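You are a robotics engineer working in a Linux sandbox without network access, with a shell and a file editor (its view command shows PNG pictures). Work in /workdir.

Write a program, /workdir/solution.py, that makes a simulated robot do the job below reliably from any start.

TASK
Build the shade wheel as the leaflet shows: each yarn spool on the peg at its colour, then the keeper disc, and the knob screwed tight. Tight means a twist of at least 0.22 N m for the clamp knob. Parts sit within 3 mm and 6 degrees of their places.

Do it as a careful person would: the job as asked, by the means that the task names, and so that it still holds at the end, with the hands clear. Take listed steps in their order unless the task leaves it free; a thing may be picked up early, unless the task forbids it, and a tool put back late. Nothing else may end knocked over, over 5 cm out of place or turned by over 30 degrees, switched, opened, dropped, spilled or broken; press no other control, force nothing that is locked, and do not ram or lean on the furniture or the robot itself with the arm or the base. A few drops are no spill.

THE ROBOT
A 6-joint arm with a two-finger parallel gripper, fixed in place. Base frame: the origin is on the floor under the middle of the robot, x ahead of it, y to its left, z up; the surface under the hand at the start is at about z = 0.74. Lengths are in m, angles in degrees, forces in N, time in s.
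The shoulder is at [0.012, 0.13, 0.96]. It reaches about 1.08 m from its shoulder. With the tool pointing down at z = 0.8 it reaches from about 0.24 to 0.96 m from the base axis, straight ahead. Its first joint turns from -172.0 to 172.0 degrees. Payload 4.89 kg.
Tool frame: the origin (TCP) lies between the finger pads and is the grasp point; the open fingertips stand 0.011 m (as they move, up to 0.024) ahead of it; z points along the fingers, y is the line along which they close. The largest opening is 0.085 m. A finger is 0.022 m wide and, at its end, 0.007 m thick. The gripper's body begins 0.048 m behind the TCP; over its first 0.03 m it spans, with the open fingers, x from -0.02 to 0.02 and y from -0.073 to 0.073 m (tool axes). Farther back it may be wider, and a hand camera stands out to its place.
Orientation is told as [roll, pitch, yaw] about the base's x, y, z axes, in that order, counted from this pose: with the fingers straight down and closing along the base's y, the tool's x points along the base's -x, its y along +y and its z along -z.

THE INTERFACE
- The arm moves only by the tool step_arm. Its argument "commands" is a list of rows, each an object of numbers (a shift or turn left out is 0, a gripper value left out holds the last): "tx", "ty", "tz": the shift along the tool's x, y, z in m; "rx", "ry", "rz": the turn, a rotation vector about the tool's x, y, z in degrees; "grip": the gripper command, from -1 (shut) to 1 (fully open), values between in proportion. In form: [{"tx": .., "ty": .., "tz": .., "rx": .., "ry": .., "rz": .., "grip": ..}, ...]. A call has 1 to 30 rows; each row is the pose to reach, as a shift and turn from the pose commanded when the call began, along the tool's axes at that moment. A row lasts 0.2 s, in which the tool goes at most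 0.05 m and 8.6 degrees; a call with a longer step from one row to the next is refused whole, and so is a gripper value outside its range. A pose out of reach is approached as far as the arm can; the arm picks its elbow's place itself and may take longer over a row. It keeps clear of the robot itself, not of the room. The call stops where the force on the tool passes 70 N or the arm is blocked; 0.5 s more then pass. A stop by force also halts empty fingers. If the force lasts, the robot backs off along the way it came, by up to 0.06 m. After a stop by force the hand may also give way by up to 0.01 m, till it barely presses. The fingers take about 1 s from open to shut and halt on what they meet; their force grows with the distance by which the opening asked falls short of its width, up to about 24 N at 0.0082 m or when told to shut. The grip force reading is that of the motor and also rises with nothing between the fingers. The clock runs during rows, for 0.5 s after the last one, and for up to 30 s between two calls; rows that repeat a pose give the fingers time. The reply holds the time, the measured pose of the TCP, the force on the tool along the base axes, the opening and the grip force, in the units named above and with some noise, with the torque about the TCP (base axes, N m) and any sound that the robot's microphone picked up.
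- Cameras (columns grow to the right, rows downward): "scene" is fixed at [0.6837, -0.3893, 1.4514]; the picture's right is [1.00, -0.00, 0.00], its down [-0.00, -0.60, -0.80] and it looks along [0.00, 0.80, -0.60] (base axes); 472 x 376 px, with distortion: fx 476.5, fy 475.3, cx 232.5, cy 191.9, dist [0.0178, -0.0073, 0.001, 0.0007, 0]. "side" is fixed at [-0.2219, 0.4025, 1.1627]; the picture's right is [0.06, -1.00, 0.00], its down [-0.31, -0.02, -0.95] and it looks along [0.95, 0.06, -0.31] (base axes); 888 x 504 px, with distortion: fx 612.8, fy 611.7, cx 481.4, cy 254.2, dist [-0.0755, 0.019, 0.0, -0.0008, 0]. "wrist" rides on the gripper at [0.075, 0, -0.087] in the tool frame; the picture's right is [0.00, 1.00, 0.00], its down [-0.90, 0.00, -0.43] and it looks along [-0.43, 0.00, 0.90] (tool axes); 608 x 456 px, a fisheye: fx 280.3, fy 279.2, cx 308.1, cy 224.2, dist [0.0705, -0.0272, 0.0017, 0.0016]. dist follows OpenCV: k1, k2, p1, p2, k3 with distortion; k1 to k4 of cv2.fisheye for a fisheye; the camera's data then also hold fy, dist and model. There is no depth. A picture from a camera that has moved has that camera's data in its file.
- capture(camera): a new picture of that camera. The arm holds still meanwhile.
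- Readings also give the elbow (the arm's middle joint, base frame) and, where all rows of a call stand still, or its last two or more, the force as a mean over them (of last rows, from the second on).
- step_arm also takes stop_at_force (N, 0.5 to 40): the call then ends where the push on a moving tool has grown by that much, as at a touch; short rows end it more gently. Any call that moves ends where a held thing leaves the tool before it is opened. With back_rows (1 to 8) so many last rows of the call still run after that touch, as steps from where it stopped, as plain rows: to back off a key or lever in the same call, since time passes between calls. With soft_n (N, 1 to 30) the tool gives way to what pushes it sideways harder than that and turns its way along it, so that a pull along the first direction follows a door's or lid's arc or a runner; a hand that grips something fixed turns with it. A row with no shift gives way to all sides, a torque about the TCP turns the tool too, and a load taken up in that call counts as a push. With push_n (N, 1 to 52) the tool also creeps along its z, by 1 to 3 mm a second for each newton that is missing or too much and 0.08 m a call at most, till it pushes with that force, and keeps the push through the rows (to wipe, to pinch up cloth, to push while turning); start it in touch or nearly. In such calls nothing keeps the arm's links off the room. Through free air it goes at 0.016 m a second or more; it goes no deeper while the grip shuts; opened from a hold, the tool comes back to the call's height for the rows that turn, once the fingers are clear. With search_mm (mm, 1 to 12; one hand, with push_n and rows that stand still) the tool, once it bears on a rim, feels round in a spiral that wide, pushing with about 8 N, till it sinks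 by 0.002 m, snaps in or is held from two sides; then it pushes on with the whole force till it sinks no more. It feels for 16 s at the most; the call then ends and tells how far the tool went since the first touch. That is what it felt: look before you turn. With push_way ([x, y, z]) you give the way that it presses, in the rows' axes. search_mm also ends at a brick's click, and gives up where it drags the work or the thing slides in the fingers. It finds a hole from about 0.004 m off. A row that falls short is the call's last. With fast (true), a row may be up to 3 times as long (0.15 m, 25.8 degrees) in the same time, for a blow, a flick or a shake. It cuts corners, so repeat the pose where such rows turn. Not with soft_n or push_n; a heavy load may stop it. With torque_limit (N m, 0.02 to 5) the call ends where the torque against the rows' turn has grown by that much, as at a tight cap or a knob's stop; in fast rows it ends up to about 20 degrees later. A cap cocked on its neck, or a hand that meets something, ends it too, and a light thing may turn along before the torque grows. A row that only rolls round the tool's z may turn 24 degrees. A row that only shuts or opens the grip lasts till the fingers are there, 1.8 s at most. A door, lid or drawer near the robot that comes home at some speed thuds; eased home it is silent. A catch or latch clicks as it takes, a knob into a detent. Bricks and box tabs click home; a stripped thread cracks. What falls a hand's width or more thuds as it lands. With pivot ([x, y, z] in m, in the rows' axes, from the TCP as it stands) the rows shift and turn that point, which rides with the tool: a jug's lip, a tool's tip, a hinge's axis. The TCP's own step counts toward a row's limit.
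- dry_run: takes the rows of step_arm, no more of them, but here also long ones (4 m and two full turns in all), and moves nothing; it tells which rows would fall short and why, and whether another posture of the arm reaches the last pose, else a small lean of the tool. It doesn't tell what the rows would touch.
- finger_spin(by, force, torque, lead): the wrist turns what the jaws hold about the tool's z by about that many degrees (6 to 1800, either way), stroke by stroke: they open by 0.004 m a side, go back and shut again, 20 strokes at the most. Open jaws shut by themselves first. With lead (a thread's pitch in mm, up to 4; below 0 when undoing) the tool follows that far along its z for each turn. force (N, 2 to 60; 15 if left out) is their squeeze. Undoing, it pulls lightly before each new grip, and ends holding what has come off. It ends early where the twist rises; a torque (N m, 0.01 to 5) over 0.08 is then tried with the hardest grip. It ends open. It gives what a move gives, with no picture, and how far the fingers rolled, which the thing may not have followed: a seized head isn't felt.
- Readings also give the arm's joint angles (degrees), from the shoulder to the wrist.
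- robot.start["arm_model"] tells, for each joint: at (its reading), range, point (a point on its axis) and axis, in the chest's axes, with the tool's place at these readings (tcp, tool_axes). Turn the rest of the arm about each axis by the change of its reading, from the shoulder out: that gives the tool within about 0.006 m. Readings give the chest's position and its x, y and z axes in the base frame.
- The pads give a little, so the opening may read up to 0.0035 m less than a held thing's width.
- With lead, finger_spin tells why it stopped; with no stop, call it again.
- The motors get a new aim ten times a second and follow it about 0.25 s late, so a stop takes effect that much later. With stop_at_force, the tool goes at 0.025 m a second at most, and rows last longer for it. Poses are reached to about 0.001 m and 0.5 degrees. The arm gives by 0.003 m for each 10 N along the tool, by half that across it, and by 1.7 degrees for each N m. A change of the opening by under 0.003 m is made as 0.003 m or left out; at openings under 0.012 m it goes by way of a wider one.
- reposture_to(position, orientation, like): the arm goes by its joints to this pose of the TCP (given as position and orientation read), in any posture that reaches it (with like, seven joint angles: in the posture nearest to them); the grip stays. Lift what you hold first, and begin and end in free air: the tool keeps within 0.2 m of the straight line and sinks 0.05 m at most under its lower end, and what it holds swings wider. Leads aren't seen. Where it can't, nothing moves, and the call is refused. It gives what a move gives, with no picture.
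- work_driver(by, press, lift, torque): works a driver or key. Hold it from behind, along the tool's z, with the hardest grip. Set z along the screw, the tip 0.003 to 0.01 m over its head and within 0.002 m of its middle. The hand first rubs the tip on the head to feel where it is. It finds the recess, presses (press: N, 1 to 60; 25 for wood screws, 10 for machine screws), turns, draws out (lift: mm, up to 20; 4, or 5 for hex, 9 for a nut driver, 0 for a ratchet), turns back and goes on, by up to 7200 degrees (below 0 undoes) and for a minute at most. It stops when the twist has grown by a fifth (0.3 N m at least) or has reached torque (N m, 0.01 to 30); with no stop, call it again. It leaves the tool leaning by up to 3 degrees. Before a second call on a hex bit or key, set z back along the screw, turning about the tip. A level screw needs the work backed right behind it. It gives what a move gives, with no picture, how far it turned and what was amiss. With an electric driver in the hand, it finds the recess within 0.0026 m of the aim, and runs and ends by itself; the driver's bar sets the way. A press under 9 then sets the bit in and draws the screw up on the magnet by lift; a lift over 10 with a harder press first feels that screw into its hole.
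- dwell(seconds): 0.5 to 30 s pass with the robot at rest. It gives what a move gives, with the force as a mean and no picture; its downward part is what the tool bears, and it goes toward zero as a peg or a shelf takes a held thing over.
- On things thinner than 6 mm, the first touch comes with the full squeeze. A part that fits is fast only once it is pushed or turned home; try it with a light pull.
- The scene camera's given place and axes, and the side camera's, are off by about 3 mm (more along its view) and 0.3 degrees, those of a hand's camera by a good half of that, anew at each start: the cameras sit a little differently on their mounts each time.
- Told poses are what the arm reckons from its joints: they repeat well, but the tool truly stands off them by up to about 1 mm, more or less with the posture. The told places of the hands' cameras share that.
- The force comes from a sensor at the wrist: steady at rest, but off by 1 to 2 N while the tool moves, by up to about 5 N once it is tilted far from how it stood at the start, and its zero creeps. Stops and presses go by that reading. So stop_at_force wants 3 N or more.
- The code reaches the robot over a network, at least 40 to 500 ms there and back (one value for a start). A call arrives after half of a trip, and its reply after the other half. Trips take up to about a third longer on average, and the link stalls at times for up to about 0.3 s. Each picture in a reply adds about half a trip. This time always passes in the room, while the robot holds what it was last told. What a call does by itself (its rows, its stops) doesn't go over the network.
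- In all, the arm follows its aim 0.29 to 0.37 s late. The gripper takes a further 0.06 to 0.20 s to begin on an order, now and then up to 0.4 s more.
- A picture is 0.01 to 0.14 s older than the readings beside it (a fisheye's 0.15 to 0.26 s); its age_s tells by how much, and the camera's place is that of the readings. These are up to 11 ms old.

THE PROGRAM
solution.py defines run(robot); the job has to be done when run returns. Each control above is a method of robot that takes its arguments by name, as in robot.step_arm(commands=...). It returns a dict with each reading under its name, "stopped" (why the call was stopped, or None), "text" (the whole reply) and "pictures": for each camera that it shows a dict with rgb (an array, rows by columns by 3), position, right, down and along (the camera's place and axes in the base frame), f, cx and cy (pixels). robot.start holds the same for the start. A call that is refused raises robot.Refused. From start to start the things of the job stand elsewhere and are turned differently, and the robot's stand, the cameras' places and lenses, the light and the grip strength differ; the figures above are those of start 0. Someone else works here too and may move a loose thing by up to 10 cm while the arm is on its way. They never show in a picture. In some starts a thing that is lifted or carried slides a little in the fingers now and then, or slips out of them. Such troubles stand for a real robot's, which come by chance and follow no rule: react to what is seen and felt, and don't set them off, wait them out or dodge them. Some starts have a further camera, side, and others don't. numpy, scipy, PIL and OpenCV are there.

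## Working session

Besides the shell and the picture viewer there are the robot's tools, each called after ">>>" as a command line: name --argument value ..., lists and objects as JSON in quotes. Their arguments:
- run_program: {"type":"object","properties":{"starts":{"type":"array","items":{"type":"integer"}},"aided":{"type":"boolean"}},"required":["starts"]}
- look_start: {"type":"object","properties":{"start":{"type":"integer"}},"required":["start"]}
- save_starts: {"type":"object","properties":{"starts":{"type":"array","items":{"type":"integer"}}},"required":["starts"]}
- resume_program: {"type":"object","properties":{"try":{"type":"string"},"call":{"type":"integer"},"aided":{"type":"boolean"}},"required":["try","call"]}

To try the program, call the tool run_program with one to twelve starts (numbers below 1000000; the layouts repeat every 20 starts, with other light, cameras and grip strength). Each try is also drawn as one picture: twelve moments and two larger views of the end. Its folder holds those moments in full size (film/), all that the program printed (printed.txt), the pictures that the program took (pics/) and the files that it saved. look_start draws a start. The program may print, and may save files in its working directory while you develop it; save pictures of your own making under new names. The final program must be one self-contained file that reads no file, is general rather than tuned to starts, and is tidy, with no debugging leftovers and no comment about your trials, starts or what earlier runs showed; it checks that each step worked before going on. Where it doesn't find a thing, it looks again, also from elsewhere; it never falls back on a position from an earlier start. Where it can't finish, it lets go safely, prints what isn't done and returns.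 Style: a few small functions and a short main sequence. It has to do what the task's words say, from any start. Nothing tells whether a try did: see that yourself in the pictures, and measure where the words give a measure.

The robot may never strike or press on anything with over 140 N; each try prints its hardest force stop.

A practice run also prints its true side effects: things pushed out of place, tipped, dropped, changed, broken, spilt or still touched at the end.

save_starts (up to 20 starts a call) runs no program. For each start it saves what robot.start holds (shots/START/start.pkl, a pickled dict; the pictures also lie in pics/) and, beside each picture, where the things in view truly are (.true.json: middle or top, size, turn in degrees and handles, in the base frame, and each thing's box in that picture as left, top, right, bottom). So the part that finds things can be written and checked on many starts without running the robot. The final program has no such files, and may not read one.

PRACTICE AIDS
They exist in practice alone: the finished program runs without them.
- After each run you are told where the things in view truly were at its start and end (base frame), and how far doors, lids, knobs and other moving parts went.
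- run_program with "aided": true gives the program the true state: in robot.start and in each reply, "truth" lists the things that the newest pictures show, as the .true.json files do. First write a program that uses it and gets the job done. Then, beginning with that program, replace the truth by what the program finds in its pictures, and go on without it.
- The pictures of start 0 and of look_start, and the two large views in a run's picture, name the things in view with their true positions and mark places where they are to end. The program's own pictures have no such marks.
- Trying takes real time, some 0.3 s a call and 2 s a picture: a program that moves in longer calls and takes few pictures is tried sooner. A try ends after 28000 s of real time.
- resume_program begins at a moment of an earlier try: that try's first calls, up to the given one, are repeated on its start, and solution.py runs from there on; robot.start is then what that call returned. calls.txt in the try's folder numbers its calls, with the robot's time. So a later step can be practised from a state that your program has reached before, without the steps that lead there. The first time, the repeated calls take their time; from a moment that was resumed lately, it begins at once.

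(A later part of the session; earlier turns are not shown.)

```bash
cd /workdir && cat solution.py | sed -n 1,480p
```

```text
"""Build the shade wheel: nine yarn spools on their pegs, the keeper disc, the clamp knob.

Parts are found by colour and measured by fitting their outlines to the hand camera's
pictures. Lengths are in m and angles in degrees, in the robot's base frame.
"""
from itertools import combinations, product
from typing import NamedTuple

import cv2
import numpy as np
from scipy.ndimage import binary_fill_holes, map_coordinates
from scipy.spatial.transform import Rotation

# ---------------------------------------------------------------- the things of the job

# The leaflet's order of work, which is also the order round the rim, anticlockwise.
COLOURS = ("red", "orange", "yellow", "green", "teal", "blue", "purple", "pink", "brown")

# Least and most hue, least and most chroma, in logarithmic opponent colours.
TINTS = {"red": (14, 43, 0.42, 9), "orange": (48, 69, 0.58, 9), "yellow": (75, 100, 0.55, 9),
         "green": (120, 170, 0.24, 9), "teal": (203, 230, 0.37, 9), "blue": (238, 272, 0.30, 9),
         "purple": (280, 320, 0.22, 9), "pink": (335, 370, 0.33, 9), "brown": (32, 59, 0.19, 0.58),
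         "disc": (62, 82, 0.25, 0.62)}

TABLE_Z = 0.74
BOARD_HEIGHT, WHEEL_HEIGHT, WHEEL_RADIUS = 0.009, 0.0245, 0.11
RIM_INNER, RIM_OUTER, RIM_HALF_ANGLE = 0.0907, 0.1056, 17.65
PEG_CIRCLE, PEG_HEIGHT, COLUMN_HEIGHT, STUD_HEIGHT = 0.070, 0.036, 0.0455, 0.0835
LEAFLET_WIDTH, LEAFLET_LENGTH, LEAFLET_LEAN = 0.42, 0.30, 30


class Shape(NamedTuple):
    """A turned part, about its middle."""
    radius: float
    half_height: float
    grip_width: float
    grip_back: float  # how far the TCP stays short of the middle
    rings: tuple  # its profile, as (radius, height)


SPOOL = Shape(0.018, 0.0225, 0.036, 0.0135, ((0.0163, -0.0205), (0.018, -0.017), (0.018, 0.017), (0.0163, 0.0205)))
DISC = Shape(0.062, 0.0115, 0.032, 0.0195, ((0.062, -0.0065),))
KNOB = Shape(0.018, 0.0135, 0.036, 0.0155, ((0.010, -0.0135), (0.0173, -0.0053), (0.0173, 0.0114), (0.010, 0.0135)))
BORE_RADIUS, THREAD_RADIUS = 0.0043, 0.0038
SHAPES = {**dict.fromkeys(COLOURS, SPOOL), "disc": DISC, "knob": KNOB}

# ---------------------------------------------------------------- geometry

UP = np.array([0.0, 0.0, 1.0])


class Pose(NamedTuple):
    """A place and the three axes, as columns. A part's axis is its z."""
    p: np.ndarray
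    R: np.ndarray

    @property
    def z(self):
        return self.R[:, 2]

    def __matmul__(self, other):
        return Pose(self.p + self.R @ other.p, self.R @ other.R)

    def inverse(self):
        return Pose(-self.R.T @ self.p, self.R.T)

    def shifted(self, by):
        return Pose(self.p + by, self.R)

    def nudged(self, step):
        """Shifted by step[:3] and turned by step[3:] (radians), along its own axes."""
        return self @ Pose(step[:3], Rotation.from_rotvec(step[3:]).as_matrix())

    def place(self, points):
        return self.p + points @ self.R.T


def turn(axis, degrees):
    return Rotation.from_euler(axis, degrees, degrees=True).as_matrix()


def heading(degrees):
    angle = np.radians(degrees)
    return np.stack([np.cos(angle), np.sin(angle), 0 * angle], -1)


def bearing(vector):
    return np.degrees(np.arctan2(vector[1], vector[0]))


def unit(vectors):
    return vectors / (np.linalg.norm(vectors, axis=-1, keepdims=True) + 1e-12)


def angle_between(a, b):
    return np.degrees(np.arccos(np.clip(a @ b, -1, 1)))


def tipped(tilt, towards):
    """Axes whose z is tipped from upright towards a bearing, and whose y stays level."""
    return turn("z", towards) @ turn("y", tilt)


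# ---------------------------------------------------------------- pictures

OPPONENT = np.array([[1, -1, 0], [1, 1, -2]]).T / np.sqrt([2, 6])
WARM_WHITE = np.array([0.06, 0.12])


class View:
    """A picture with its camera, corrected by the mount's error and the light's colour."""

    def __init__(self, picture, mount=np.zeros(6), white=WARM_WHITE):
        self.picture = picture
        axes = np.column_stack([picture[k] for k in ("right", "down", "along")])
        self.camera = Pose(np.array(picture["position"]), axes).nudged(mount)
        self.rgb = cv2.GaussianBlur(picture["rgb"].astype(np.float32), (0, 0), 0.7)
        self.tint = np.log(self.rgb + 6) @ OPPONENT - white
        self.hue = np.degrees(np.arctan2(self.tint[..., 1], self.tint[..., 0]))
        self.chroma = np.linalg.norm(self.tint, axis=2)
        self.brightness = self.rgb.max(2) / np.percentile(self.rgb.max(2), 80)
        self.masks = {"dark": -np.log(self.brightness + 0.05), "paper": np.log(self.rgb.min(2) + 40)}

    def project(self, points):
        pic, k = self.picture, self.picture["dist"]
        x, y, z = np.moveaxis((points - self.camera.p) @ self.camera.R, -1, 0)
        if pic["model"] == "fisheye":
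            r = np.hypot(x, y) + 1e-12
            theta = np.minimum(np.arctan2(r, z), 1.5)
            scale = theta * np.polyval([*k[::-1], 1], theta ** 2) / r
        else:
            z = np.maximum(z, 1e-3)
            scale = np.polyval([k[1], k[0], 1], np.minimum((x * x + y * y) / z ** 2, 1.5)) / z
        return np.stack([pic["f"] * x * scale + pic["cx"], pic["fy"] * y * scale + pic["cy"]], -1)

    def ray(self, pixel):
        """The line of sight through a pixel of the hand camera."""
        pic = self.picture
        lens = np.array([[pic["f"], 0, pic["cx"]], [0, pic["fy"], pic["cy"]], [0, 0, 1]])
        x, y = cv2.fisheye.undistortPoints(np.array([[pixel]], float), lens, np.array(pic["dist"]))[0, 0]
        return self.camera.R @ unit(np.array([x, y, 1]))

    def mask(self, name):
        """1 where a pixel has the colour of that part, else 0."""
        if name not in self.masks:
            if name == "knob":
                found = (self.brightness < 0.42) & (self.chroma < 0.2)
            else:
                low, high, least, most = TINTS[name]
                found = ((self.hue - low) % 360 < high - low) & (self.chroma > least) & (self.chroma < most)
            self.masks[name] = cv2.medianBlur(found.astype(np.uint8), 3).astype(np.float32)
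        return self.masks[name]


def sample(image, pixels):
    """The image's values at these (column, row) places; zero outside it."""
    if image.ndim == 3:
        return np.stack([sample(layer, pixels) for layer in np.moveaxis(image, 2, 0)], -1)
    return map_coordinates(image, [pixels[..., 1], pixels[..., 0]], order=1)


# ---------------------------------------------------------------- fitting outlines to pictures

def silhouette(view, pose, rings):
    """Points spread along the outline of these rings, with the outward normals in the picture."""
    circle = heading(np.arange(0, 360, 7.5))
    points = pose.place(np.vstack([r * circle + h * UP for r, h in rings]))
    pixels = view.project(points)
    hull = cv2.convexHull(pixels.astype(np.float32), returnPoints=False).ravel()
    hull = np.append(hull, hull[0])
    sides = np.diff(pixels[hull], axis=0)
    run = np.append(0, np.cumsum(np.linalg.norm(sides, axis=1)))
    count = int(max(rings)[0] / 0.0003)
    at = (np.arange(count) + 0.5) / count * run[-1]
    along = unit(sides[np.clip(np.searchsorted(run, at) - 1, 0, len(sides) - 1)])
    spread = np.stack([np.interp(at, run, coordinate) for coordinate in points[hull].T], 1)
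    return spread, along[:, ::-1] * [1, -1]


def part_outline(view, name, pose):
    """Yields (colour, points, normals): the part's silhouette and the dark bore in its facing end."""
    shape = SHAPES[name]
    yield "dark" if shape is KNOB else name, *silhouette(view, pose, shape.rings)
    facing = unit(view.camera.p - pose.p) @ pose.z
    if shape is not KNOB and abs(facing) > 0.55:
        yield "dark", *silhouette(view, pose, [(BORE_RADIUS, shape.half_height * np.sign(facing))])


def wheel_outline(view, pose):
    """Yields (colour, points, normals) for the borders of the nine fields on the rim."""
    arc = heading(np.linspace(-15.5, 15.5, 10))
    radii = np.linspace(RIM_INNER + 0.003, RIM_OUTER - 0.003, 5)[:, None]
    left, right = heading(RIM_HALF_ANGLE), heading(-RIM_HALF_ANGLE)
    border = np.vstack([RIM_INNER * arc, RIM_OUTER * arc, radii * left, radii * right])
    along = np.vstack([np.cross(UP, arc), -np.cross(UP, arc), [left] * 5, [-right] * 5])
    for k, colour in enumerate(COLOURS):
        field = Pose(pose.p, pose.R @ turn("z", 40 * k))
        points = field.place(border)
        tangents = unit(view.project(field.place(border + 1e-4 * along)) - view.project(points))
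        yield colour, points, tangents[:, ::-1] * [1, -1]


def leaflet_outline(view, pose):
    """Yields (colour, points, normals) for the sheet's four edges."""
    half, length = LEAFLET_WIDTH / 2, LEAFLET_LENGTH
    corners = pose.place(np.array([(0, -half, 0), (0, half, 0), (0, half, length), (0, -half, length)]))
    for start, end in zip(corners, np.roll(corners, -1, axis=0)):
        points = np.linspace(start, end, 30)[1:-1]
        tangents = unit(view.project(points + 1e-4 * (end - start)) - view.project(points))
        yield "paper", points, tangents[:, ::-1] * [1, -1]


def outline(view, name, pose):
    if name in SHAPES:
        return part_outline(view, name, pose)
    return wheel_outline(view, pose) if name == "wheel" else leaflet_outline(view, pose)


def edge_offsets(view, colour, points, normals, reach):
    """How many pixels out along each normal the colour's edge lies; nan where there is none."""
    steps = np.arange(-reach - 2.5, reach + 2.6, 0.5)
    lines = view.project(points)[:, None] + steps[:, None] * normals[:, None]
    rgb, mask = sample(view.rgb, lines), sample(view.mask(colour), lines)
    slope = np.linalg.norm(rgb[:, 5:-3] - rgb[:, 3:-5], axis=2)
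    strength = slope * (mask[:, :-8] - mask[:, 8:])
    best, rows = strength[:, 1:-1].argmax(1) + 1, np.arange(len(points))
    before, peak, after = (slope[rows, best + i] for i in (-1, 0, 1))
    between = np.clip((after - before) / np.maximum(4 * peak - 2 * before - 2 * after, 1e-6), -2, 2)
    in_picture = (rgb[:, [0, -1]].max(2) > 0).all(1)
    return np.where((strength[rows, best] > 2.5) & in_picture, steps[best + 4] + between / 2, np.nan)


def edge_equations(views, name, pose, reach):
    """The edges' offsets, and how they change with the part's pose and the camera's mount."""
    slopes, offsets = [], []
    for view in views:
        for colour, points, normals in outline(view, name, pose):
            moved = view.project(points[:, None] + 1e-5 * np.eye(3)) - view.project(points)[:, None]
            gain = np.einsum("nij,nj->ni", moved, normals) / 1e-5
            by_pose, by_mount = (np.hstack([gain @ R, np.cross(points - p, gain) @ R]) for p, R in (pose, view.camera))
            slopes.append(np.hstack([by_pose, -by_mount]))
            offsets.append(edge_offsets(view, colour, points, normals, reach))
    return np.vstack(slopes), np.concatenate(offsets)


def robust_step(slopes, offsets, gone, slack, noise):
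    """The least-squares step, heedless of stray edges, that keeps gone + step within the slack."""
    seen = ~np.isnan(offsets)
    slopes, offsets, step = slopes[seen, :len(slack)] * slack, offsets[seen], np.zeros(len(slack))
    for spread in (3, 2, 1, 1, 1):
        weighted = slopes.T / (1 + ((offsets - slopes @ step) / (spread * noise)) ** 2) ** 2
        step = np.linalg.solve(weighted @ slopes + np.eye(len(slack)), weighted @ offsets - gone / slack)
    return step * slack


def leeway(mm, degrees):
    """How far a pose may be off along and about its own three axes."""
    return np.append(np.array(mm) / 1000, np.radians(degrees)) + 1e-7


def fit(views, name, pose, slack, reaches=(8, 5, 3, 2, 2)):
    """The pose that puts the outline on the pictures' edges, and the share of it that is on them."""
    gone = np.zeros(6)
    for reach in reaches:
        step = robust_step(*edge_equations(views, name, pose, reach), gone, slack, noise=0.4 * reach)
        pose, gone = pose.nudged(step), gone + step
    return pose, np.mean(np.abs(edge_equations(views, name, pose, 2)[1]) < 1)


def best_fit(views, name, starts, slack, **options):
    return max((fit(views, name, start, slack, **options) for start in starts), key=lambda found: found[1])


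def calibrate(pictures, wheel, white):
    """The hand camera's mounting error and the wheel's pose, from pictures of its rim."""
    slack = np.append(leeway([20, 20, 20], [0, 0, 10]), leeway([3, 3, 3], [0.3, 0.3, 0.3]))
    gone = np.zeros(12)
    for reach in (12, 8, 5, 3, 2, 2):
        views = [View(picture, gone[6:], white) for picture in pictures]
        step = robust_step(*edge_equations(views, "wheel", wheel, reach), gone, slack, noise=0.4 * reach)
        wheel, gone = wheel.nudged(step[:6]), gone + step
    return gone[6:], wheel


# ---------------------------------------------------------------- finding things

def spot_wheel(views):
    """Roughly where the rim's nine colours lie in their order, or None."""
    cell, face = 0.004, TABLE_Z + BOARD_HEIGHT + WHEEL_HEIGHT
    grid = np.stack(np.meshgrid(np.arange(-0.3, 1.2, cell), np.arange(-1, 1, cell), face, indexing="ij"), -1)[:, :, 0]
    maps = np.max([[sample(view.mask(colour), pixels) for colour in COLOURS]
                   for view, pixels in ((view, view.project(grid)) for view in views)], 0)
    maps = [cv2.GaussianBlur(layer, (0, 0), 1.5) for layer in maps]
    best, pose = 3.0, None
    for yaw in range(0, 360, 4):
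        fields = heading(yaw + 40 * np.arange(9))[:, :2] * (RIM_INNER + RIM_OUTER) / 2 / cell
        votes = sum(np.roll(layer, -np.round(field).astype(int), (0, 1)) for layer, field in zip(maps, fields))
        if votes.max() > best:
            best, pose = votes.max(), Pose(grid.reshape(-1, 3)[votes.argmax()], turn("z", yaw))
    return pose


def face_white(picture, wheel):
    """The colour of the light, from the wheel's white face."""
    view = View(picture, white=0)
    return np.median(sample(view.tint, view.project(wheel.p + 0.05 * heading(np.arange(0, 360, 5)))), 0)


def paper_contrast(view, inside, outside):
    """How much whiter the points inside an outline are than those outside it."""
    white = view.mask("paper")
    paper, beside = sample(white, view.project(inside)), sample(white, view.project(outside))
    return (np.clip(paper - beside, -0.2, 0.2) * (beside > 0) * (paper > np.median(white))).mean(-1)


def spot_leaflet(views, wheel):
    """Roughly where a white sheet stands behind the wheel: the middle of its foot, y along it, z up its face."""
    half, length = LEAFLET_WIDTH / 2, LEAFLET_LENGTH
    edges = [np.array([(0, side * (half + out), z) for side in (-1, 1) for z in np.linspace(0.02, 0.28, 10)]
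                      + [(0, y, z) for z in (-out, length + out) for y in np.linspace(-0.19, 0.19, 14)])
             for out in (-0.006, 0.01)]
    offsets = np.array(list(product(np.arange(0.1, 0.36, 0.007), np.arange(-0.15, 0.15, 0.01), [-0.03])))
    best, pose = -np.inf, None
    for yaw in bearing(wheel.p) + np.arange(-60, 61, 2):
        feet, axes = wheel.p + offsets @ turn("z", yaw).T, tipped(LEAFLET_LEAN, yaw)
        inside, outside = (feet[:, None] + edge @ axes.T for edge in edges)
        score = sum(paper_contrast(view, inside, outside) for view in views)
        if score.max() > best:
            best, pose = score.max(), Pose(feet[score.argmax()], axes)
    return pose


def measure_leaflet(views, wheel):
    """The leaflet's pose, and how well it fits."""
    rough = spot_leaflet(views, wheel)
    shifts = np.array(list(product((-0.015, 0, 0.015), (-0.02, 0, 0.02), [0]))) @ turn("z", bearing(rough.z)).T
    slack = leeway([10, 10, 3], [2, 1, 2])
    return best_fit(views, "leaflet", map(rough.shifted, shifts), slack, reaches=(12, 8, 5, 3, 2))


def sightings(view, name):
    """Lines of sight to the patches that have the part's colour and about its width."""
    patches = binary_fill_holes(cv2.morphologyEx(view.mask(name), cv2.MORPH_CLOSE, np.ones((3, 3))))
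    depth = cv2.distanceTransform(patches.astype(np.uint8), cv2.DIST_L2, 5)
    count, labels = cv2.connectedComponents((depth > 3.5).astype(np.uint8))
    for label in range(1, count):
        rows, columns = np.nonzero(labels == label)
        thickness = depth[rows, columns]
        middle = thickness > 0.7 * thickness.max()
        ray = view.ray((columns[middle].mean(), rows[middle].mean()))
        distance = (view.camera.p[2] - TABLE_Z - 0.03) / max(-ray[2], 0.01)
        if 0.55 < thickness.max() * distance / view.picture["f"] / SHAPES[name].radius < 1.5:
            yield ray


def crossings(views, name):
    """The places on the table where lines of sight to the part meet, with the views that share them."""
    lines = [(view, ray) for view in views for ray in sightings(view, name)]
    places, tolerance = [], 0.4 * SHAPES[name].radius
    for pair in combinations(lines, 2):
        if angle_between(pair[0][1], pair[1][1]) < 8 or pair[0][0] is pair[1][0]:
            continue
        across = [np.eye(3) - np.outer(ray, ray) for _, ray in pair]
        point = np.linalg.solve(sum(across), sum(a @ view.camera.p for a, (view, _) in zip(across, pair)))
        seen_in = [view for view, ray in lines if np.linalg.norm(np.cross(point - view.camera.p, ray)) < tolerance]
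        is_new = all(np.linalg.norm(point - place) > 0.02 for place, _ in places)
        if is_new and len(seen_in) > 1 and -tolerance < point[2] - TABLE_Z < 0.15:
            places.append((point, seen_in))
    return places


def upturned_knob(views, point):
    """The pose and fit of the knob if it stands on its head, else None. Only its dark thread tells."""
    pose, support = fit(views, "knob", Pose(point, tipped(180, 0)), leeway([10, 10, 10], [0, 0, 0]))
    mouth = [(THREAD_RADIUS, -KNOB.half_height)]
    offsets = [edge_offsets(view, "dark", *silhouette(view, pose, mouth), 2) for view in views]
    return (pose, support) if np.mean(np.abs(offsets) < 1) > 0.6 else None


def measure_part(views, name, point):
    """The pose of a part seen at this point, upright, leaning or lying, and how well it fits."""
    if name == "knob" and (upturned := upturned_knob(views, point)):
        return upturned
    upright = fit(views, name, Pose(point, np.eye(3)), leeway([10, 10, 10], [0, 0, 0]))
    tilts = (0, 15) if name == "disc" else (0, 25, 90)
    starts = [Pose(point, tipped(tilt, towards)) for tilt in tilts for towards in range(0, 360, 60 if tilt else 360)]
    free = best_fit(views, name, starts, leeway([10, 10, 10], [20, 20, 0]))
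    return free if angle_between(free[0].z, UP) > 6 and free[1] > upright[1] + 0.04 else upright


# ---------------------------------------------------------------- the arm

DOWN = np.diag([-1.0, 1.0, -1.0])  # the tool's axes with the fingers straight down
SHOULDER = np.array([0.06, 0.0, 0.96])  # where the first two joint axes meet
CARRY_Z = TABLE_Z + 0.17  # from this height on, what the hand holds clears the stud
MOST_TWIST = 140  # keeps the last joint off its stops
WRIST_RADIUS = 0.07  # takes in the joints' housings
FINGER_GAP = 0.0055  # between an open finger and the part
# Sweeps over the board, in the order tried: how far to either side of the wheel, and how far in front of it.
SWEEPS = ((0.2, 0.11), (0.25, 0.3), (0.42, 0.08), (0.1, -0.02))
THREAD_PITCH, TORQUE = 1.25, 0.33  # mm, and N m: half as much again as counts as tight


class Setback(Exception):
    """A step that did not work."""


def azimuth(point):
    return bearing(point - SHOULDER)


def posture(tool):
    """The tool's place, its lean as a rotation vector, and its yaw within a half turn of the arm's."""
    rotation = Rotation.from_matrix(tool.R @ DOWN)
    _, _, z, w = rotation.as_quat()
    yaw = azimuth(tool.p) + (np.degrees(2 * np.arctan2(z, w)) - azimuth(tool.p) + 180) % 360 - 180
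    lean = rotation * Rotation.from_euler("z", -yaw, degrees=True)
    return np.array([*tool.p, *lean.as_rotvec(degrees=True), yaw])


def twist(tool):
    """How far the wrist is turned from the arm's plane."""
    return posture(tool)[6] - azimuth(tool.p)


def way(start, goal, pace):
    """Poses along the straight line from start to goal, at most a pace and 8 degrees apart."""
    a, b = posture(start), posture(goal)
    turning = np.linalg.norm(b[3:6] - a[3:6]) + abs(b[6] - a[6])
    count = 1 + int(max(np.linalg.norm(b[:3] - a[:3]) / pace, turning / 8))
    return [Pose(at[:3], Rotation.from_rotvec(at[3:6], degrees=True).as_matrix() @ turn("z", at[6]) @ DOWN)
            for at in np.linspace(a, b, count + 1)[1:]]


def wrist_link(tool):
    """Points along the level link from the wrist to the forearm. It hangs low when the tool leans outward."""
    centre = tool.p - 0.242 * tool.z
    normal = heading(azimuth(centre) + np.degrees(np.arccos(0.133 / max(np.hypot(*(centre - SHOULDER)[:2]), 0.133))))
    return centre + 0.1 * unit(np.cross(normal, tool.z)) - np.outer(np.linspace(0, 0.133, 4), normal)


def reachable(tool):
    """Whether the two long links span the way from the shoulder to the wrist."""
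    return 0.25 < np.linalg.norm(wrist_link(tool)[-1] - SHOULDER) < 0.808


def drawn_back(tool, height=CARRY_Z):
    """The pose backed off along the tool's axis to at least that height."""
    return tool.shifted(tool.z * max(height - tool.p[2], 0) / tool.z[2])


class Arm:
    """The robot, moved by poses of its tool."""

    def __init__(self, robot):
        self.robot = robot
        self.note(robot.start)

    def note(self, reading):
        """Keeps a reply's readings and tells why its call was stopped, if it was."""
        axes = Rotation.from_euler("xyz", reading["orientation"], degrees=True).as_matrix() @ DOWN
        self.tool, self.reading = Pose(np.array(reading["position"]), axes), reading
        return reading["stopped"]

    def push(self, goal, pace, **options):
        """Goes towards the goal; tells why it stopped on the way, if it did."""
        poses = [self.tool, *way(self.tool, goal, pace)]
        for first in range(0, len(poses) - 1, 20):
            steps = [poses[first].inverse() @ pose for pose in poses[first + 1:first + 21]]
            rows = [dict(zip(("tx", "ty", "tz", "rx", "ry", "rz"),
                             map(float, (*step.p, *Rotation.from_matrix(step.R).as_rotvec(degrees=True)))))
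                    for step in steps]
            if self.note(self.robot.step_arm(commands=rows, **options)):
                return self.reading["stopped"]
        return None

    def move(self, goal, pace=0.04, **options):
        if self.push(goal, pace, **options):
            raise Setback(self.reading["stopped"])
```

```bash
cd /workdir && cat solution.py | sed -n 480,958p
```

```text
    def grip(self, opening):
        self.note(self.robot.step_arm(commands=[{"grip": 2 * opening / 0.085 - 1}]))

    def picture(self):
        self.note(self.robot.dwell(seconds=0.5))
        return self.robot.capture(camera="wrist")["pictures"]["wrist"]


# ---------------------------------------------------------------- what is where

class Job:
    """The arm, and what is known of the things on the table."""

    def __init__(self, robot):
        self.arm = Arm(robot)
        self.mount, self.white = np.zeros(6), WARM_WHITE
        self.wheel = self.leaflet = None
        self.overview = []  # views of the whole board
        self.loose = {}  # the poses of the parts that lie about
        self.seated = []
        self.held = self.hold = None  # the part in the hand, and its pose in the tool's frame

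    def look(self):
        return View(self.arm.picture(), self.mount, self.white)

    def seat(self, name):
        """Where the part is to end."""
        if name in COLOURS:
            foot = PEG_CIRCLE * heading(40 * COLOURS.index(name))
        else:
            foot = UP * (COLUMN_HEIGHT + (2 * DISC.half_height if name == "knob" else 0))
        return self.wheel @ Pose(foot + SHAPES[name].half_height * UP, np.eye(3))


def behind_leaflet(job, points):
    """How far the points lie behind the line of the leaflet's foot; below 0 in front of it."""
    return (points - job.leaflet.p) @ heading(bearing(job.leaflet.z)) if job.leaflet else -np.inf


def travel(job, goal):
    """Draws back to the carrying height and crosses over to the goal, passing in front of the leaflet."""
    arm = job.arm
    if arm.tool.p[2] < CARRY_Z - 0.003:
        arm.move(drawn_back(arm.tool), pace=0.02)
    for end in (arm.tool, goal):
        if (depth := behind_leaflet(job, end.p)) > 0:
            arm.move(end.shifted(-depth * heading(bearing(job.leaflet.z))))
    arm.move(goal)


def vantage(job, point, height, aside=0.0, yaw=0.0, roll=0.0):
    """A pose within reach and in front of the leaflet from which the hand camera sees the point."""
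    facing = turn("z", azimuth(point))
    distance = max(np.hypot(*(point - SHOULDER)[:2]) - 0.04, 0.38)
    for back in np.arange(0, distance - 0.37, 0.01):
        lean = min(10 + np.degrees(back / (height - TABLE_Z + 0.1)), 40)
        axes = facing @ turn("y", -lean) @ turn("x", roll) @ turn("z", yaw) @ DOWN
        pose = Pose(SHOULDER * [1, 1, 0] + facing @ [distance - back, aside, height], axes)
        if reachable(pose) and behind_leaflet(job, pose.p) < 0:
            break
    return pose


def look_at(job, point, height, **stance):
    travel(job, vantage(job, point, height, **stance))
    return job.look()


def track_wheel(job, views):
    """Refines the wheel's pose; tells whether these views show it about there."""
    pose, support = fit(views, "wheel", job.wheel, leeway([5, 5, 0], [0, 0, 3]))
    if support > 0.3:
        job.wheel = pose
    return support > 0.3


def find_wheel(job):
    """Finds the wheel; measures the hand camera's mount on its rim, and the light's colour on its bare face."""
    hint = spot_wheel([View(job.arm.robot.capture(camera="scene")["pictures"]["scene"])])
    for place in ([hint.p] if hint else []) + [SHOULDER + 0.65 * heading(a) for a in (0, 40, 80, -40, -80)]:
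        view = look_at(job, place, CARRY_Z + 0.14)
        wheel = spot_wheel([view])
        if wheel is None:
            continue
        views = [view] + [look_at(job, wheel.p, CARRY_Z, yaw=yaw) for yaw in (-80, 80)]
        views += [look_at(job, wheel.p, CARRY_Z + 0.03, aside=-0.003 * roll, roll=roll) for roll in (30, -30)]
        pictures = [view.picture for view in views]
        white = job.white if job.seated else face_white(pictures[-1], wheel)
        mount, job.wheel = calibrate(pictures, wheel, white)
        if track_wheel(job, [View(picture, mount, white) for picture in pictures]):
            job.mount, job.white = mount, white
            return
    raise Setback("the wheel is not to be seen")


def can_rest(job, point):
    """Whether a part could lie there, unlike its picture on the leaflet."""
    off = point - job.wheel.p
    return off[2] + WHEEL_HEIGHT < 0.04 or np.hypot(*off[:2]) < WHEEL_RADIUS + 0.02


def recognise(job, views, name):
    """The part's pose, if these views show it where it last was or anywhere else."""
    last = job.loose.get(name)
    for places in ([(last.p, views)] if last else [], crossings(views, name)):
        found = [measure_part(seen_in, name, point) for point, seen_in in places if can_rest(job, point)]
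        pose, support = max(found, key=lambda item: item[1], default=(None, 0))
        if support > 0.6:
            # A spool's ends look alike. One that lies is taken to have toppled away from the wheel.
            top = 2 * UP + (last.z if last else unit(pose.p - job.wheel.p))
            axis = -pose.z if name in COLOURS and pose.z @ top < 0 else pose.z
            return Pose(pose.p, tipped(angle_between(axis, UP), bearing(axis)))
    return None


def note_parts(job, views):
    """Notes the loose parts that these views show, and returns them."""
    seen = {name: pose for name in SHAPES if name not in job.seated and (pose := recognise(job, views, name))}
    job.loose.update(seen)
    return seen


def survey(job, spread, nearer):
    """Looks over the board from three places."""
    outward = heading(azimuth(job.wheel.p))
    places = job.wheel.p - nearer * outward + np.outer([-spread, 0, spread], np.cross(UP, outward))
    views = [look_at(job, place, CARRY_Z + 0.12) for place in places]
    note_parts(job, views)
    return views


def find_leaflet(job):
    """Surveys the board and measures the leaflet behind it, which the hand has to keep clear of."""
    for sweep in SWEEPS:
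        job.overview += survey(job, *sweep)
        leaflet, support = measure_leaflet(job.overview, job.wheel)
        if support > 0.38:
            job.leaflet = leaflet
            return
    raise Setback("the leaflet is not to be seen")


def inspect(job, name, views):
    """Measures the part from close by, from more sides if need be; tells whether it showed. Adds to the views."""
    place, close = job.loose[name].p, []
    for aside in (0.055, 0.14):
        close += [look_at(job, place, max(CARRY_Z, place[2] + 0.125), aside=side) for side in (-aside, aside)]
        if np.hypot(*(place - job.wheel.p)[:2]) < WHEEL_RADIUS:
            track_wheel(job, close)
        if name in note_parts(job, close):
            return True
    views += close
    del job.loose[name]
    return False


def locate(job, name):
    """The part's pose, measured afresh. If it is not where it was, the search goes ever wider."""
    views = []
    for sweep in (None, *SWEEPS):
        if sweep:
            views += survey(job, *sweep)
            if name not in job.loose and (pose := recognise(job, views, name)):
                job.loose[name] = pose
        if name in job.loose and inspect(job, name, views):
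            return job.loose[name]
    raise Setback("it is not to be seen")


# ---------------------------------------------------------------- room for the hand

def hand_spheres(opening):
    """The hand as spheres (x, y, z, radius) in the tool's frame."""
    finger = [(x, out, z, 0.004) for x in (-0.007, 0, 0.007)
              for out, z in ((0.004, 0.018), (0.004, 0.004), (0.01, 0.012), (0.01, 0), (0.01, -0.012))]
    finger += [(x, 0.018, z, 0.012) for x in (-0.008, 0.008) for z in (-0.033, -0.055)]
    fingers = [(x, side * (opening / 2 + out), z, r) for x, out, z, r in finger for side in (-1, 1)]
    body = [(0, -0.02, -0.068, 0.02), (0, 0.02, -0.068, 0.02), (0, 0, -0.1, 0.038), (0, 0, -0.14, 0.038),
            (0, 0, -0.2, 0.06), (0, 0, -0.26, 0.07), (0.081, 0, -0.102, 0.022), (-0.043, 0, -0.101, 0.024)]
    return np.array(fingers + body)


def obstacles(job, but):
    """Everything on the board but one part, as cylinders: middles, axes, radii and half heights."""
    wheel = job.wheel
    solids = [(wheel, WHEEL_RADIUS, -WHEEL_HEIGHT, 0), (wheel, 0.012, 0, COLUMN_HEIGHT), (wheel, 0.004, 0, STUD_HEIGHT)]
    solids += [(wheel.shifted(wheel.R @ heading(40 * k) * PEG_CIRCLE), 0.004, 0, PEG_HEIGHT) for k in range(9)]
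    for name, pose in {**job.loose, **{name: job.seat(name) for name in job.seated}}.items():
        if name != but:
            radius, half, width, _, rings = SHAPES[name]
            solids += [(pose, radius, -half, rings[-1][1]), (pose, width / 2, -half, half)]
    rows = [(pose.p + pose.z * (low + top) / 2, pose.z, radius, (top - low) / 2) for pose, radius, low, top in solids]
    return [np.array(column) for column in zip(*rows)]


def clearance(job, solids, points, radii):
    """The least gap between these spheres and the cylinders or the leaflet."""
    middles, axes, widths, halves = solids
    offsets = points[:, None] - middles
    along = (offsets * axes).sum(2)
    beyond = np.stack([np.linalg.norm(offsets - along[..., None] * axes, axis=2) - widths, np.abs(along) - halves])
    to_solids = np.linalg.norm(np.maximum(beyond, 0), axis=0).min(1)
    sheet = job.leaflet.inverse().place(points) - [0.1, 0, LEAFLET_LENGTH / 2]
    to_sheet = np.linalg.norm(np.maximum(np.abs(sheet) - [0.1, LEAFLET_WIDTH / 2, LEAFLET_LENGTH / 2], 0), axis=1)
    return np.min(np.minimum(to_solids, to_sheet) - radii)


def room(job, solids, tool, hand):
    """The least gap round the hand and the wrist on their way in to this pose."""
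    poses = [tool.shifted(share * (drawn_back(tool).p - tool.p)) for share in (0, 0.15, 0.4, 1)]
    return min(min(clearance(job, solids, pose.place(hand[:, :3]), hand[:, 3]),
                   clearance(job, solids, wrist_link(pose), WRIST_RADIUS)) for pose in poses)


def floor_under(job, points):
    """The height of the board, or of the table from the leaflet's foot on, where the board has ended."""
    return job.wheel.p[2] - WHEEL_HEIGHT - BOARD_HEIGHT * (behind_leaflet(job, points) > 0)


def is_workable(job, tool, hand):
    """Whether the arm can bring the tool there along its axis, with the hand and the wrist above the board."""
    over_the_board = np.hypot(*(tool.p - 0.2 * tool.z - job.wheel.p)[:2]) < 0.42
    spheres = tool.place(hand[:, :3])
    return (angle_between(tool.z, -UP) < (58 if over_the_board else 32)
            and np.min(spheres[:, 2] - hand[:, 3] - floor_under(job, spheres)) > 0.0015
            and wrist_link(tool)[0, 2] - WRIST_RADIUS > TABLE_Z + 0.05
            and abs(twist(tool)) < MOST_TWIST and reachable(tool) and reachable(drawn_back(tool)))


def best_approach(job, name, part, holds, margin=0.001):
    """The roomiest (tool pose, hold) that has the part at this pose in one of these holds, or None."""
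    solids, hand = obstacles(job, but=name), hand_spheres(SHAPES[name].grip_width + 2 * FINGER_GAP)
    best, choice = -np.inf, None
    for hold, spin in product(holds, range(0, 360, 10)):
        tool = Pose(part.p, part.R @ turn("z", spin)) @ hold.inverse()
        if is_workable(job, tool, hand):
            gap = room(job, solids, tool, hand)
            merit = 1000 * min(gap, 0.02) - abs(twist(tool)) / 30 - angle_between(tool.z, -UP) / 5
            if gap > margin and merit > best:
                best, choice = merit, (tool, hold)
    return choice


def plan_grasp(job, name, part, tilts=(0, 12, 22, 45, 90, 75, 105, 65, 115, 135), margins=(0.005, 0.001)):
    """A grasp as near to the part's own axis, and as deep, as reach and room allow; or None."""
    for margin, tilt, shallow in product(margins, tilts, (0, 0.002, 0.004)):
        holds = [Pose((SHAPES[name].grip_back + shallow) * UP, DOWN @ turn("y", t)) for t in {tilt, -tilt}]
        if grasp := best_approach(job, name, part, holds, margin):
            return grasp
    return None


def bare_spots(job, name):
    """Places round the wheel with room for the part, those first that look most like the bare board."""
    floor, radius = job.wheel.p - WHEEL_HEIGHT * UP, SHAPES[name].radius
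    circle, solids = heading(np.arange(0, 360, 10)), obstacles(job, but=name)

    def blemish(view, spot):
        board = np.median(sample(view.tint, view.project(floor + 0.125 * circle)), 0)
        ring = sample(view.tint, view.project(spot + (radius + 0.025) * circle))
        return np.percentile(np.linalg.norm(ring - board, axis=1), 85)

    def rank(spot):
        return min(blemish(view, spot) for view in job.overview) + 0.2 * np.linalg.norm(spot - floor)

    spots = floor + np.vstack([distance * circle for distance in (0.18, 0.22, 0.26, 0.3)])
    free = [spot for spot in spots if clearance(job, solids, np.array([spot + 0.015 * UP]), radius) > 0.035]
    return sorted(free, key=rank)[:25]


def plan_rest(job):
    """Where and how to set the held part down: upright if the hold allows, else so that it can be stood up."""
    name, shape = job.held, SHAPES[job.held]
    spots = bare_spots(job, name)
    upright = [Pose(spot + shape.half_height * UP, np.eye(3)) for spot in spots]
    lying = [Pose(spot + shape.radius * UP, tipped(90, towards)) for spot in spots for towards in range(0, 360, 30)]
    for rests, next_tilt in ((upright, 0), (lying, 45)):
        for margin, part in product((0.018, 0.008), rests):
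            approach = best_approach(job, name, part, [job.hold], margin)
            if approach and plan_grasp(job, name, part, [next_tilt], [margin]):
                return approach[0]
    raise Setback("there is no room to set it down")


# ---------------------------------------------------------------- handling the parts

def still_held(job):
    return job.held is not None and job.arm.reading["grip_width"] > 0.02


def measure_hold(job, view):
    """Measures how the part sits between the fingers; tells whether the view shows that clearly."""
    if not still_held(job):
        raise Setback("it slipped from the fingers")
    tool = job.arm.tool
    starts = [(tool @ job.hold).shifted(-slid * UP) for slid in (0, 0.005, 0.01)]
    pose, support = best_fit([view], job.held, starts, leeway([4, 0.5, 4], [0.5, 5, 0]))
    if support > 0.5:
        job.hold = tool.inverse() @ pose
    return support > 0.5


def pick(job, name, part):
    """Takes the part up; tells whether it is held along its axis."""
    arm = job.arm
    # A part that is hemmed in is taken from above as if it stood upright, to be set down in the open.
    grasp = plan_grasp(job, name, part) or plan_grasp(job, name, Pose(part.p, tipped(0, bearing(part.z))), (0, 12, 22))
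    if grasp is None:
        survey(job, *SWEEPS[0])
        raise Setback("there is no room to grasp it")
    tool, hold = grasp
    travel(job, drawn_back(tool))
    arm.grip(SHAPES[name].grip_width + 2 * FINGER_GAP)
    arm.move(tool.shifted(-0.065 * tool.z), pace=0.02)
    seen, support = fit([job.look()], name, part, leeway([1.5, 1.5, 1.5], [0, 0, 0]))
    if support < 0.35:
        raise Setback("it has moved")
    arm.move(tool.shifted(seen.p - part.p), pace=0.005, stop_at_force=7)
    arm.grip(0)
    job.held, job.hold = name, hold
    if not still_held(job):
        raise Setback("the fingers missed it")
    arm.move(drawn_back(arm.tool), pace=0.02)
    return angle_between(tool.z, -part.z) < 1


def let_go(job):
    """Opens the fingers and draws them back."""
    arm, name = job.arm, job.held
    job.loose[name], job.held = arm.tool @ job.hold, None
    arm.grip(SHAPES[name].grip_width + 2 * FINGER_GAP)
    arm.move(drawn_back(arm.tool), pace=0.02)


def set_down(job):
    """Frees the hand: what it still holds is lowered onto a bare spot until it touches."""
    arm = job.arm
    if not still_held(job):
        job.held = None
        arm.grip(0.06)
        return
    tool = plan_rest(job)
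    travel(job, drawn_back(tool))
    measure_hold(job, job.look())
    tool = plan_rest(job)
    travel(job, drawn_back(tool))
    arm.move(tool.shifted(-0.065 * tool.z), pace=0.02)
    touched = (arm.push(tool.shifted(0.008 * UP), pace=0.005, stop_at_force=7)
               or arm.push(tool.shifted(-0.014 * UP), pace=0.002, stop_at_force=4))
    if not touched or not still_held(job):
        raise Setback("it did not come to rest")
    let_go(job)


def lower_onto(job, goal):
    """Lowers the held part from above this pose of the tool; tells whether the peg or stud went into its bore."""
    arm, name = job.arm, job.held
    tip = job.wheel.p[2] + (PEG_HEIGHT if name in COLOURS else STUD_HEIGHT)
    meeting = goal.shifted((tip - job.seat(name).p[2] + SHAPES[name].half_height) * UP)
    arm.move(meeting.shifted(0.006 * UP), pace=0.005, stop_at_force=7)
    arm.move(meeting.shifted(0.006 * UP))
    if name == "knob":
        arm.push(goal.shifted(0.005 * UP), pace=0.002, stop_at_force=4)
        arm.push(arm.tool, pace=0.002, push_n=5)
    else:
        arm.push(goal.shifted(-0.003 * UP), pace=0.002, stop_at_force=5)
    entered = meeting.p[2] - 0.004
    if still_held(job) and arm.tool.p[2] > entered:
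        arm.push(arm.tool, pace=0.002, push_n=8, search_mm=3)
    return still_held(job) and arm.tool.p[2] < entered


def slip_on(job):
    """Carries the held part over its peg or the stud, measures both afresh, and slips it on."""
    for _ in range(3):
        approach = best_approach(job, job.held, job.seat(job.held), [job.hold])
        if approach is None:
            raise Setback("there is no room at its seat")
        axes = (approach[0] @ job.hold).R
        travel(job, drawn_back(approach[0]))
        view = job.look()
        if not measure_hold(job, view):
            raise Setback("it sits askew in the fingers")
        if not track_wheel(job, [view]):
            find_wheel(job)
        elif lower_onto(job, Pose(job.seat(job.held).p, axes) @ job.hold.inverse()):
            return
    raise Setback("it does not go on")


def start_thread(job):
    """Presses the held knob onto the stud and turns it until the thread has taken."""
    arm = job.arm
    knob = arm.tool @ job.hold
    turned = Pose(knob.p, turn("z", -min(MOST_TWIST + twist(arm.tool), 140)) @ knob.R)
    arm.push(turned @ job.hold.inverse(), pace=0.002, push_n=5, torque_limit=0.15)


def is_seated(job, name, part):
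    """Whether the part stands on its seat; for the knob, anywhere on the thread above it."""
    off, play = part.p - job.seat(name).p, 0.011 if name == "knob" else 0.003
    return np.hypot(*off[:2]) < 0.003 and abs(off[2]) < play and angle_between(part.z, UP) < 6


def put_on(job, name):
    """Brings one part to its seat, by way of the board where it cannot be taken along its axis."""
    setbacks = 0
    for _ in range(14):
        try:
            set_down(job)
            part = locate(job, name)
            if is_seated(job, name, part):
                return
            if pick(job, name, part):
                slip_on(job)
                if name == "knob":
                    start_thread(job)
                let_go(job)
        except Setback as setback:
            print(f"{name}: {setback}")
            setbacks += 1
            if setbacks > 6:
                break
    raise Setback(f"the {name} part could not be put on")


def spin_down(job):
    """Spins the knob down the stud; tells whether the twist rose to the torque wanted."""
    arm = job.arm
    place = np.append(job.wheel.p[:2], job.loose["knob"].p[2] + KNOB.grip_back)
    tool = Pose(place, turn("z", azimuth(place)) @ DOWN)
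    arm.grip(KNOB.grip_width + 2 * FINGER_GAP)
    travel(job, drawn_back(tool))
    if not track_wheel(job, [job.look()]):
        find_wheel(job)
        return False
    arm.move(tool, pace=0.005, stop_at_force=7)
    for _ in range(4):
        if arm.note(arm.robot.finger_spin(by=720, lead=THREAD_PITCH, torque=TORQUE)):
            break
    tight = "torque asked for" in (arm.reading["stopped"] or "")
    arm.grip(0.06)
    return tight


def tighten(job):
    """Screws the knob tight, and sees that it has come down on the disc."""
    for _ in range(3):
        tight = spin_down(job)
        if np.linalg.norm(locate(job, "knob").p - job.seat("knob").p) < 0.003 and tight:
            return
    raise Setback("the knob did not come tight on the disc")


def withdraw(job):
    """Sets down what the hand may still hold, and lifts the hand clear."""
    try:
        set_down(job)
        travel(job, vantage(job, job.arm.tool.p, CARRY_Z + 0.1))
    except (Setback, job.arm.robot.Refused) as setback:
        print("The hand is not clear:", setback)


def run(robot):
    job = Job(robot)
    try:
        find_wheel(job)
        find_leaflet(job)
        for name in SHAPES:
            put_on(job, name)
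            if name == "knob":
                tighten(job)
            del job.loose[name]
            job.seated.append(name)
        print("The shade wheel is built and its knob is tight.")
    except (Setback, robot.Refused) as setback:
        print(f"Stopped: {setback}. Not done:", ", ".join(name for name in SHAPES if name not in job.seated))
    withdraw(job)
```

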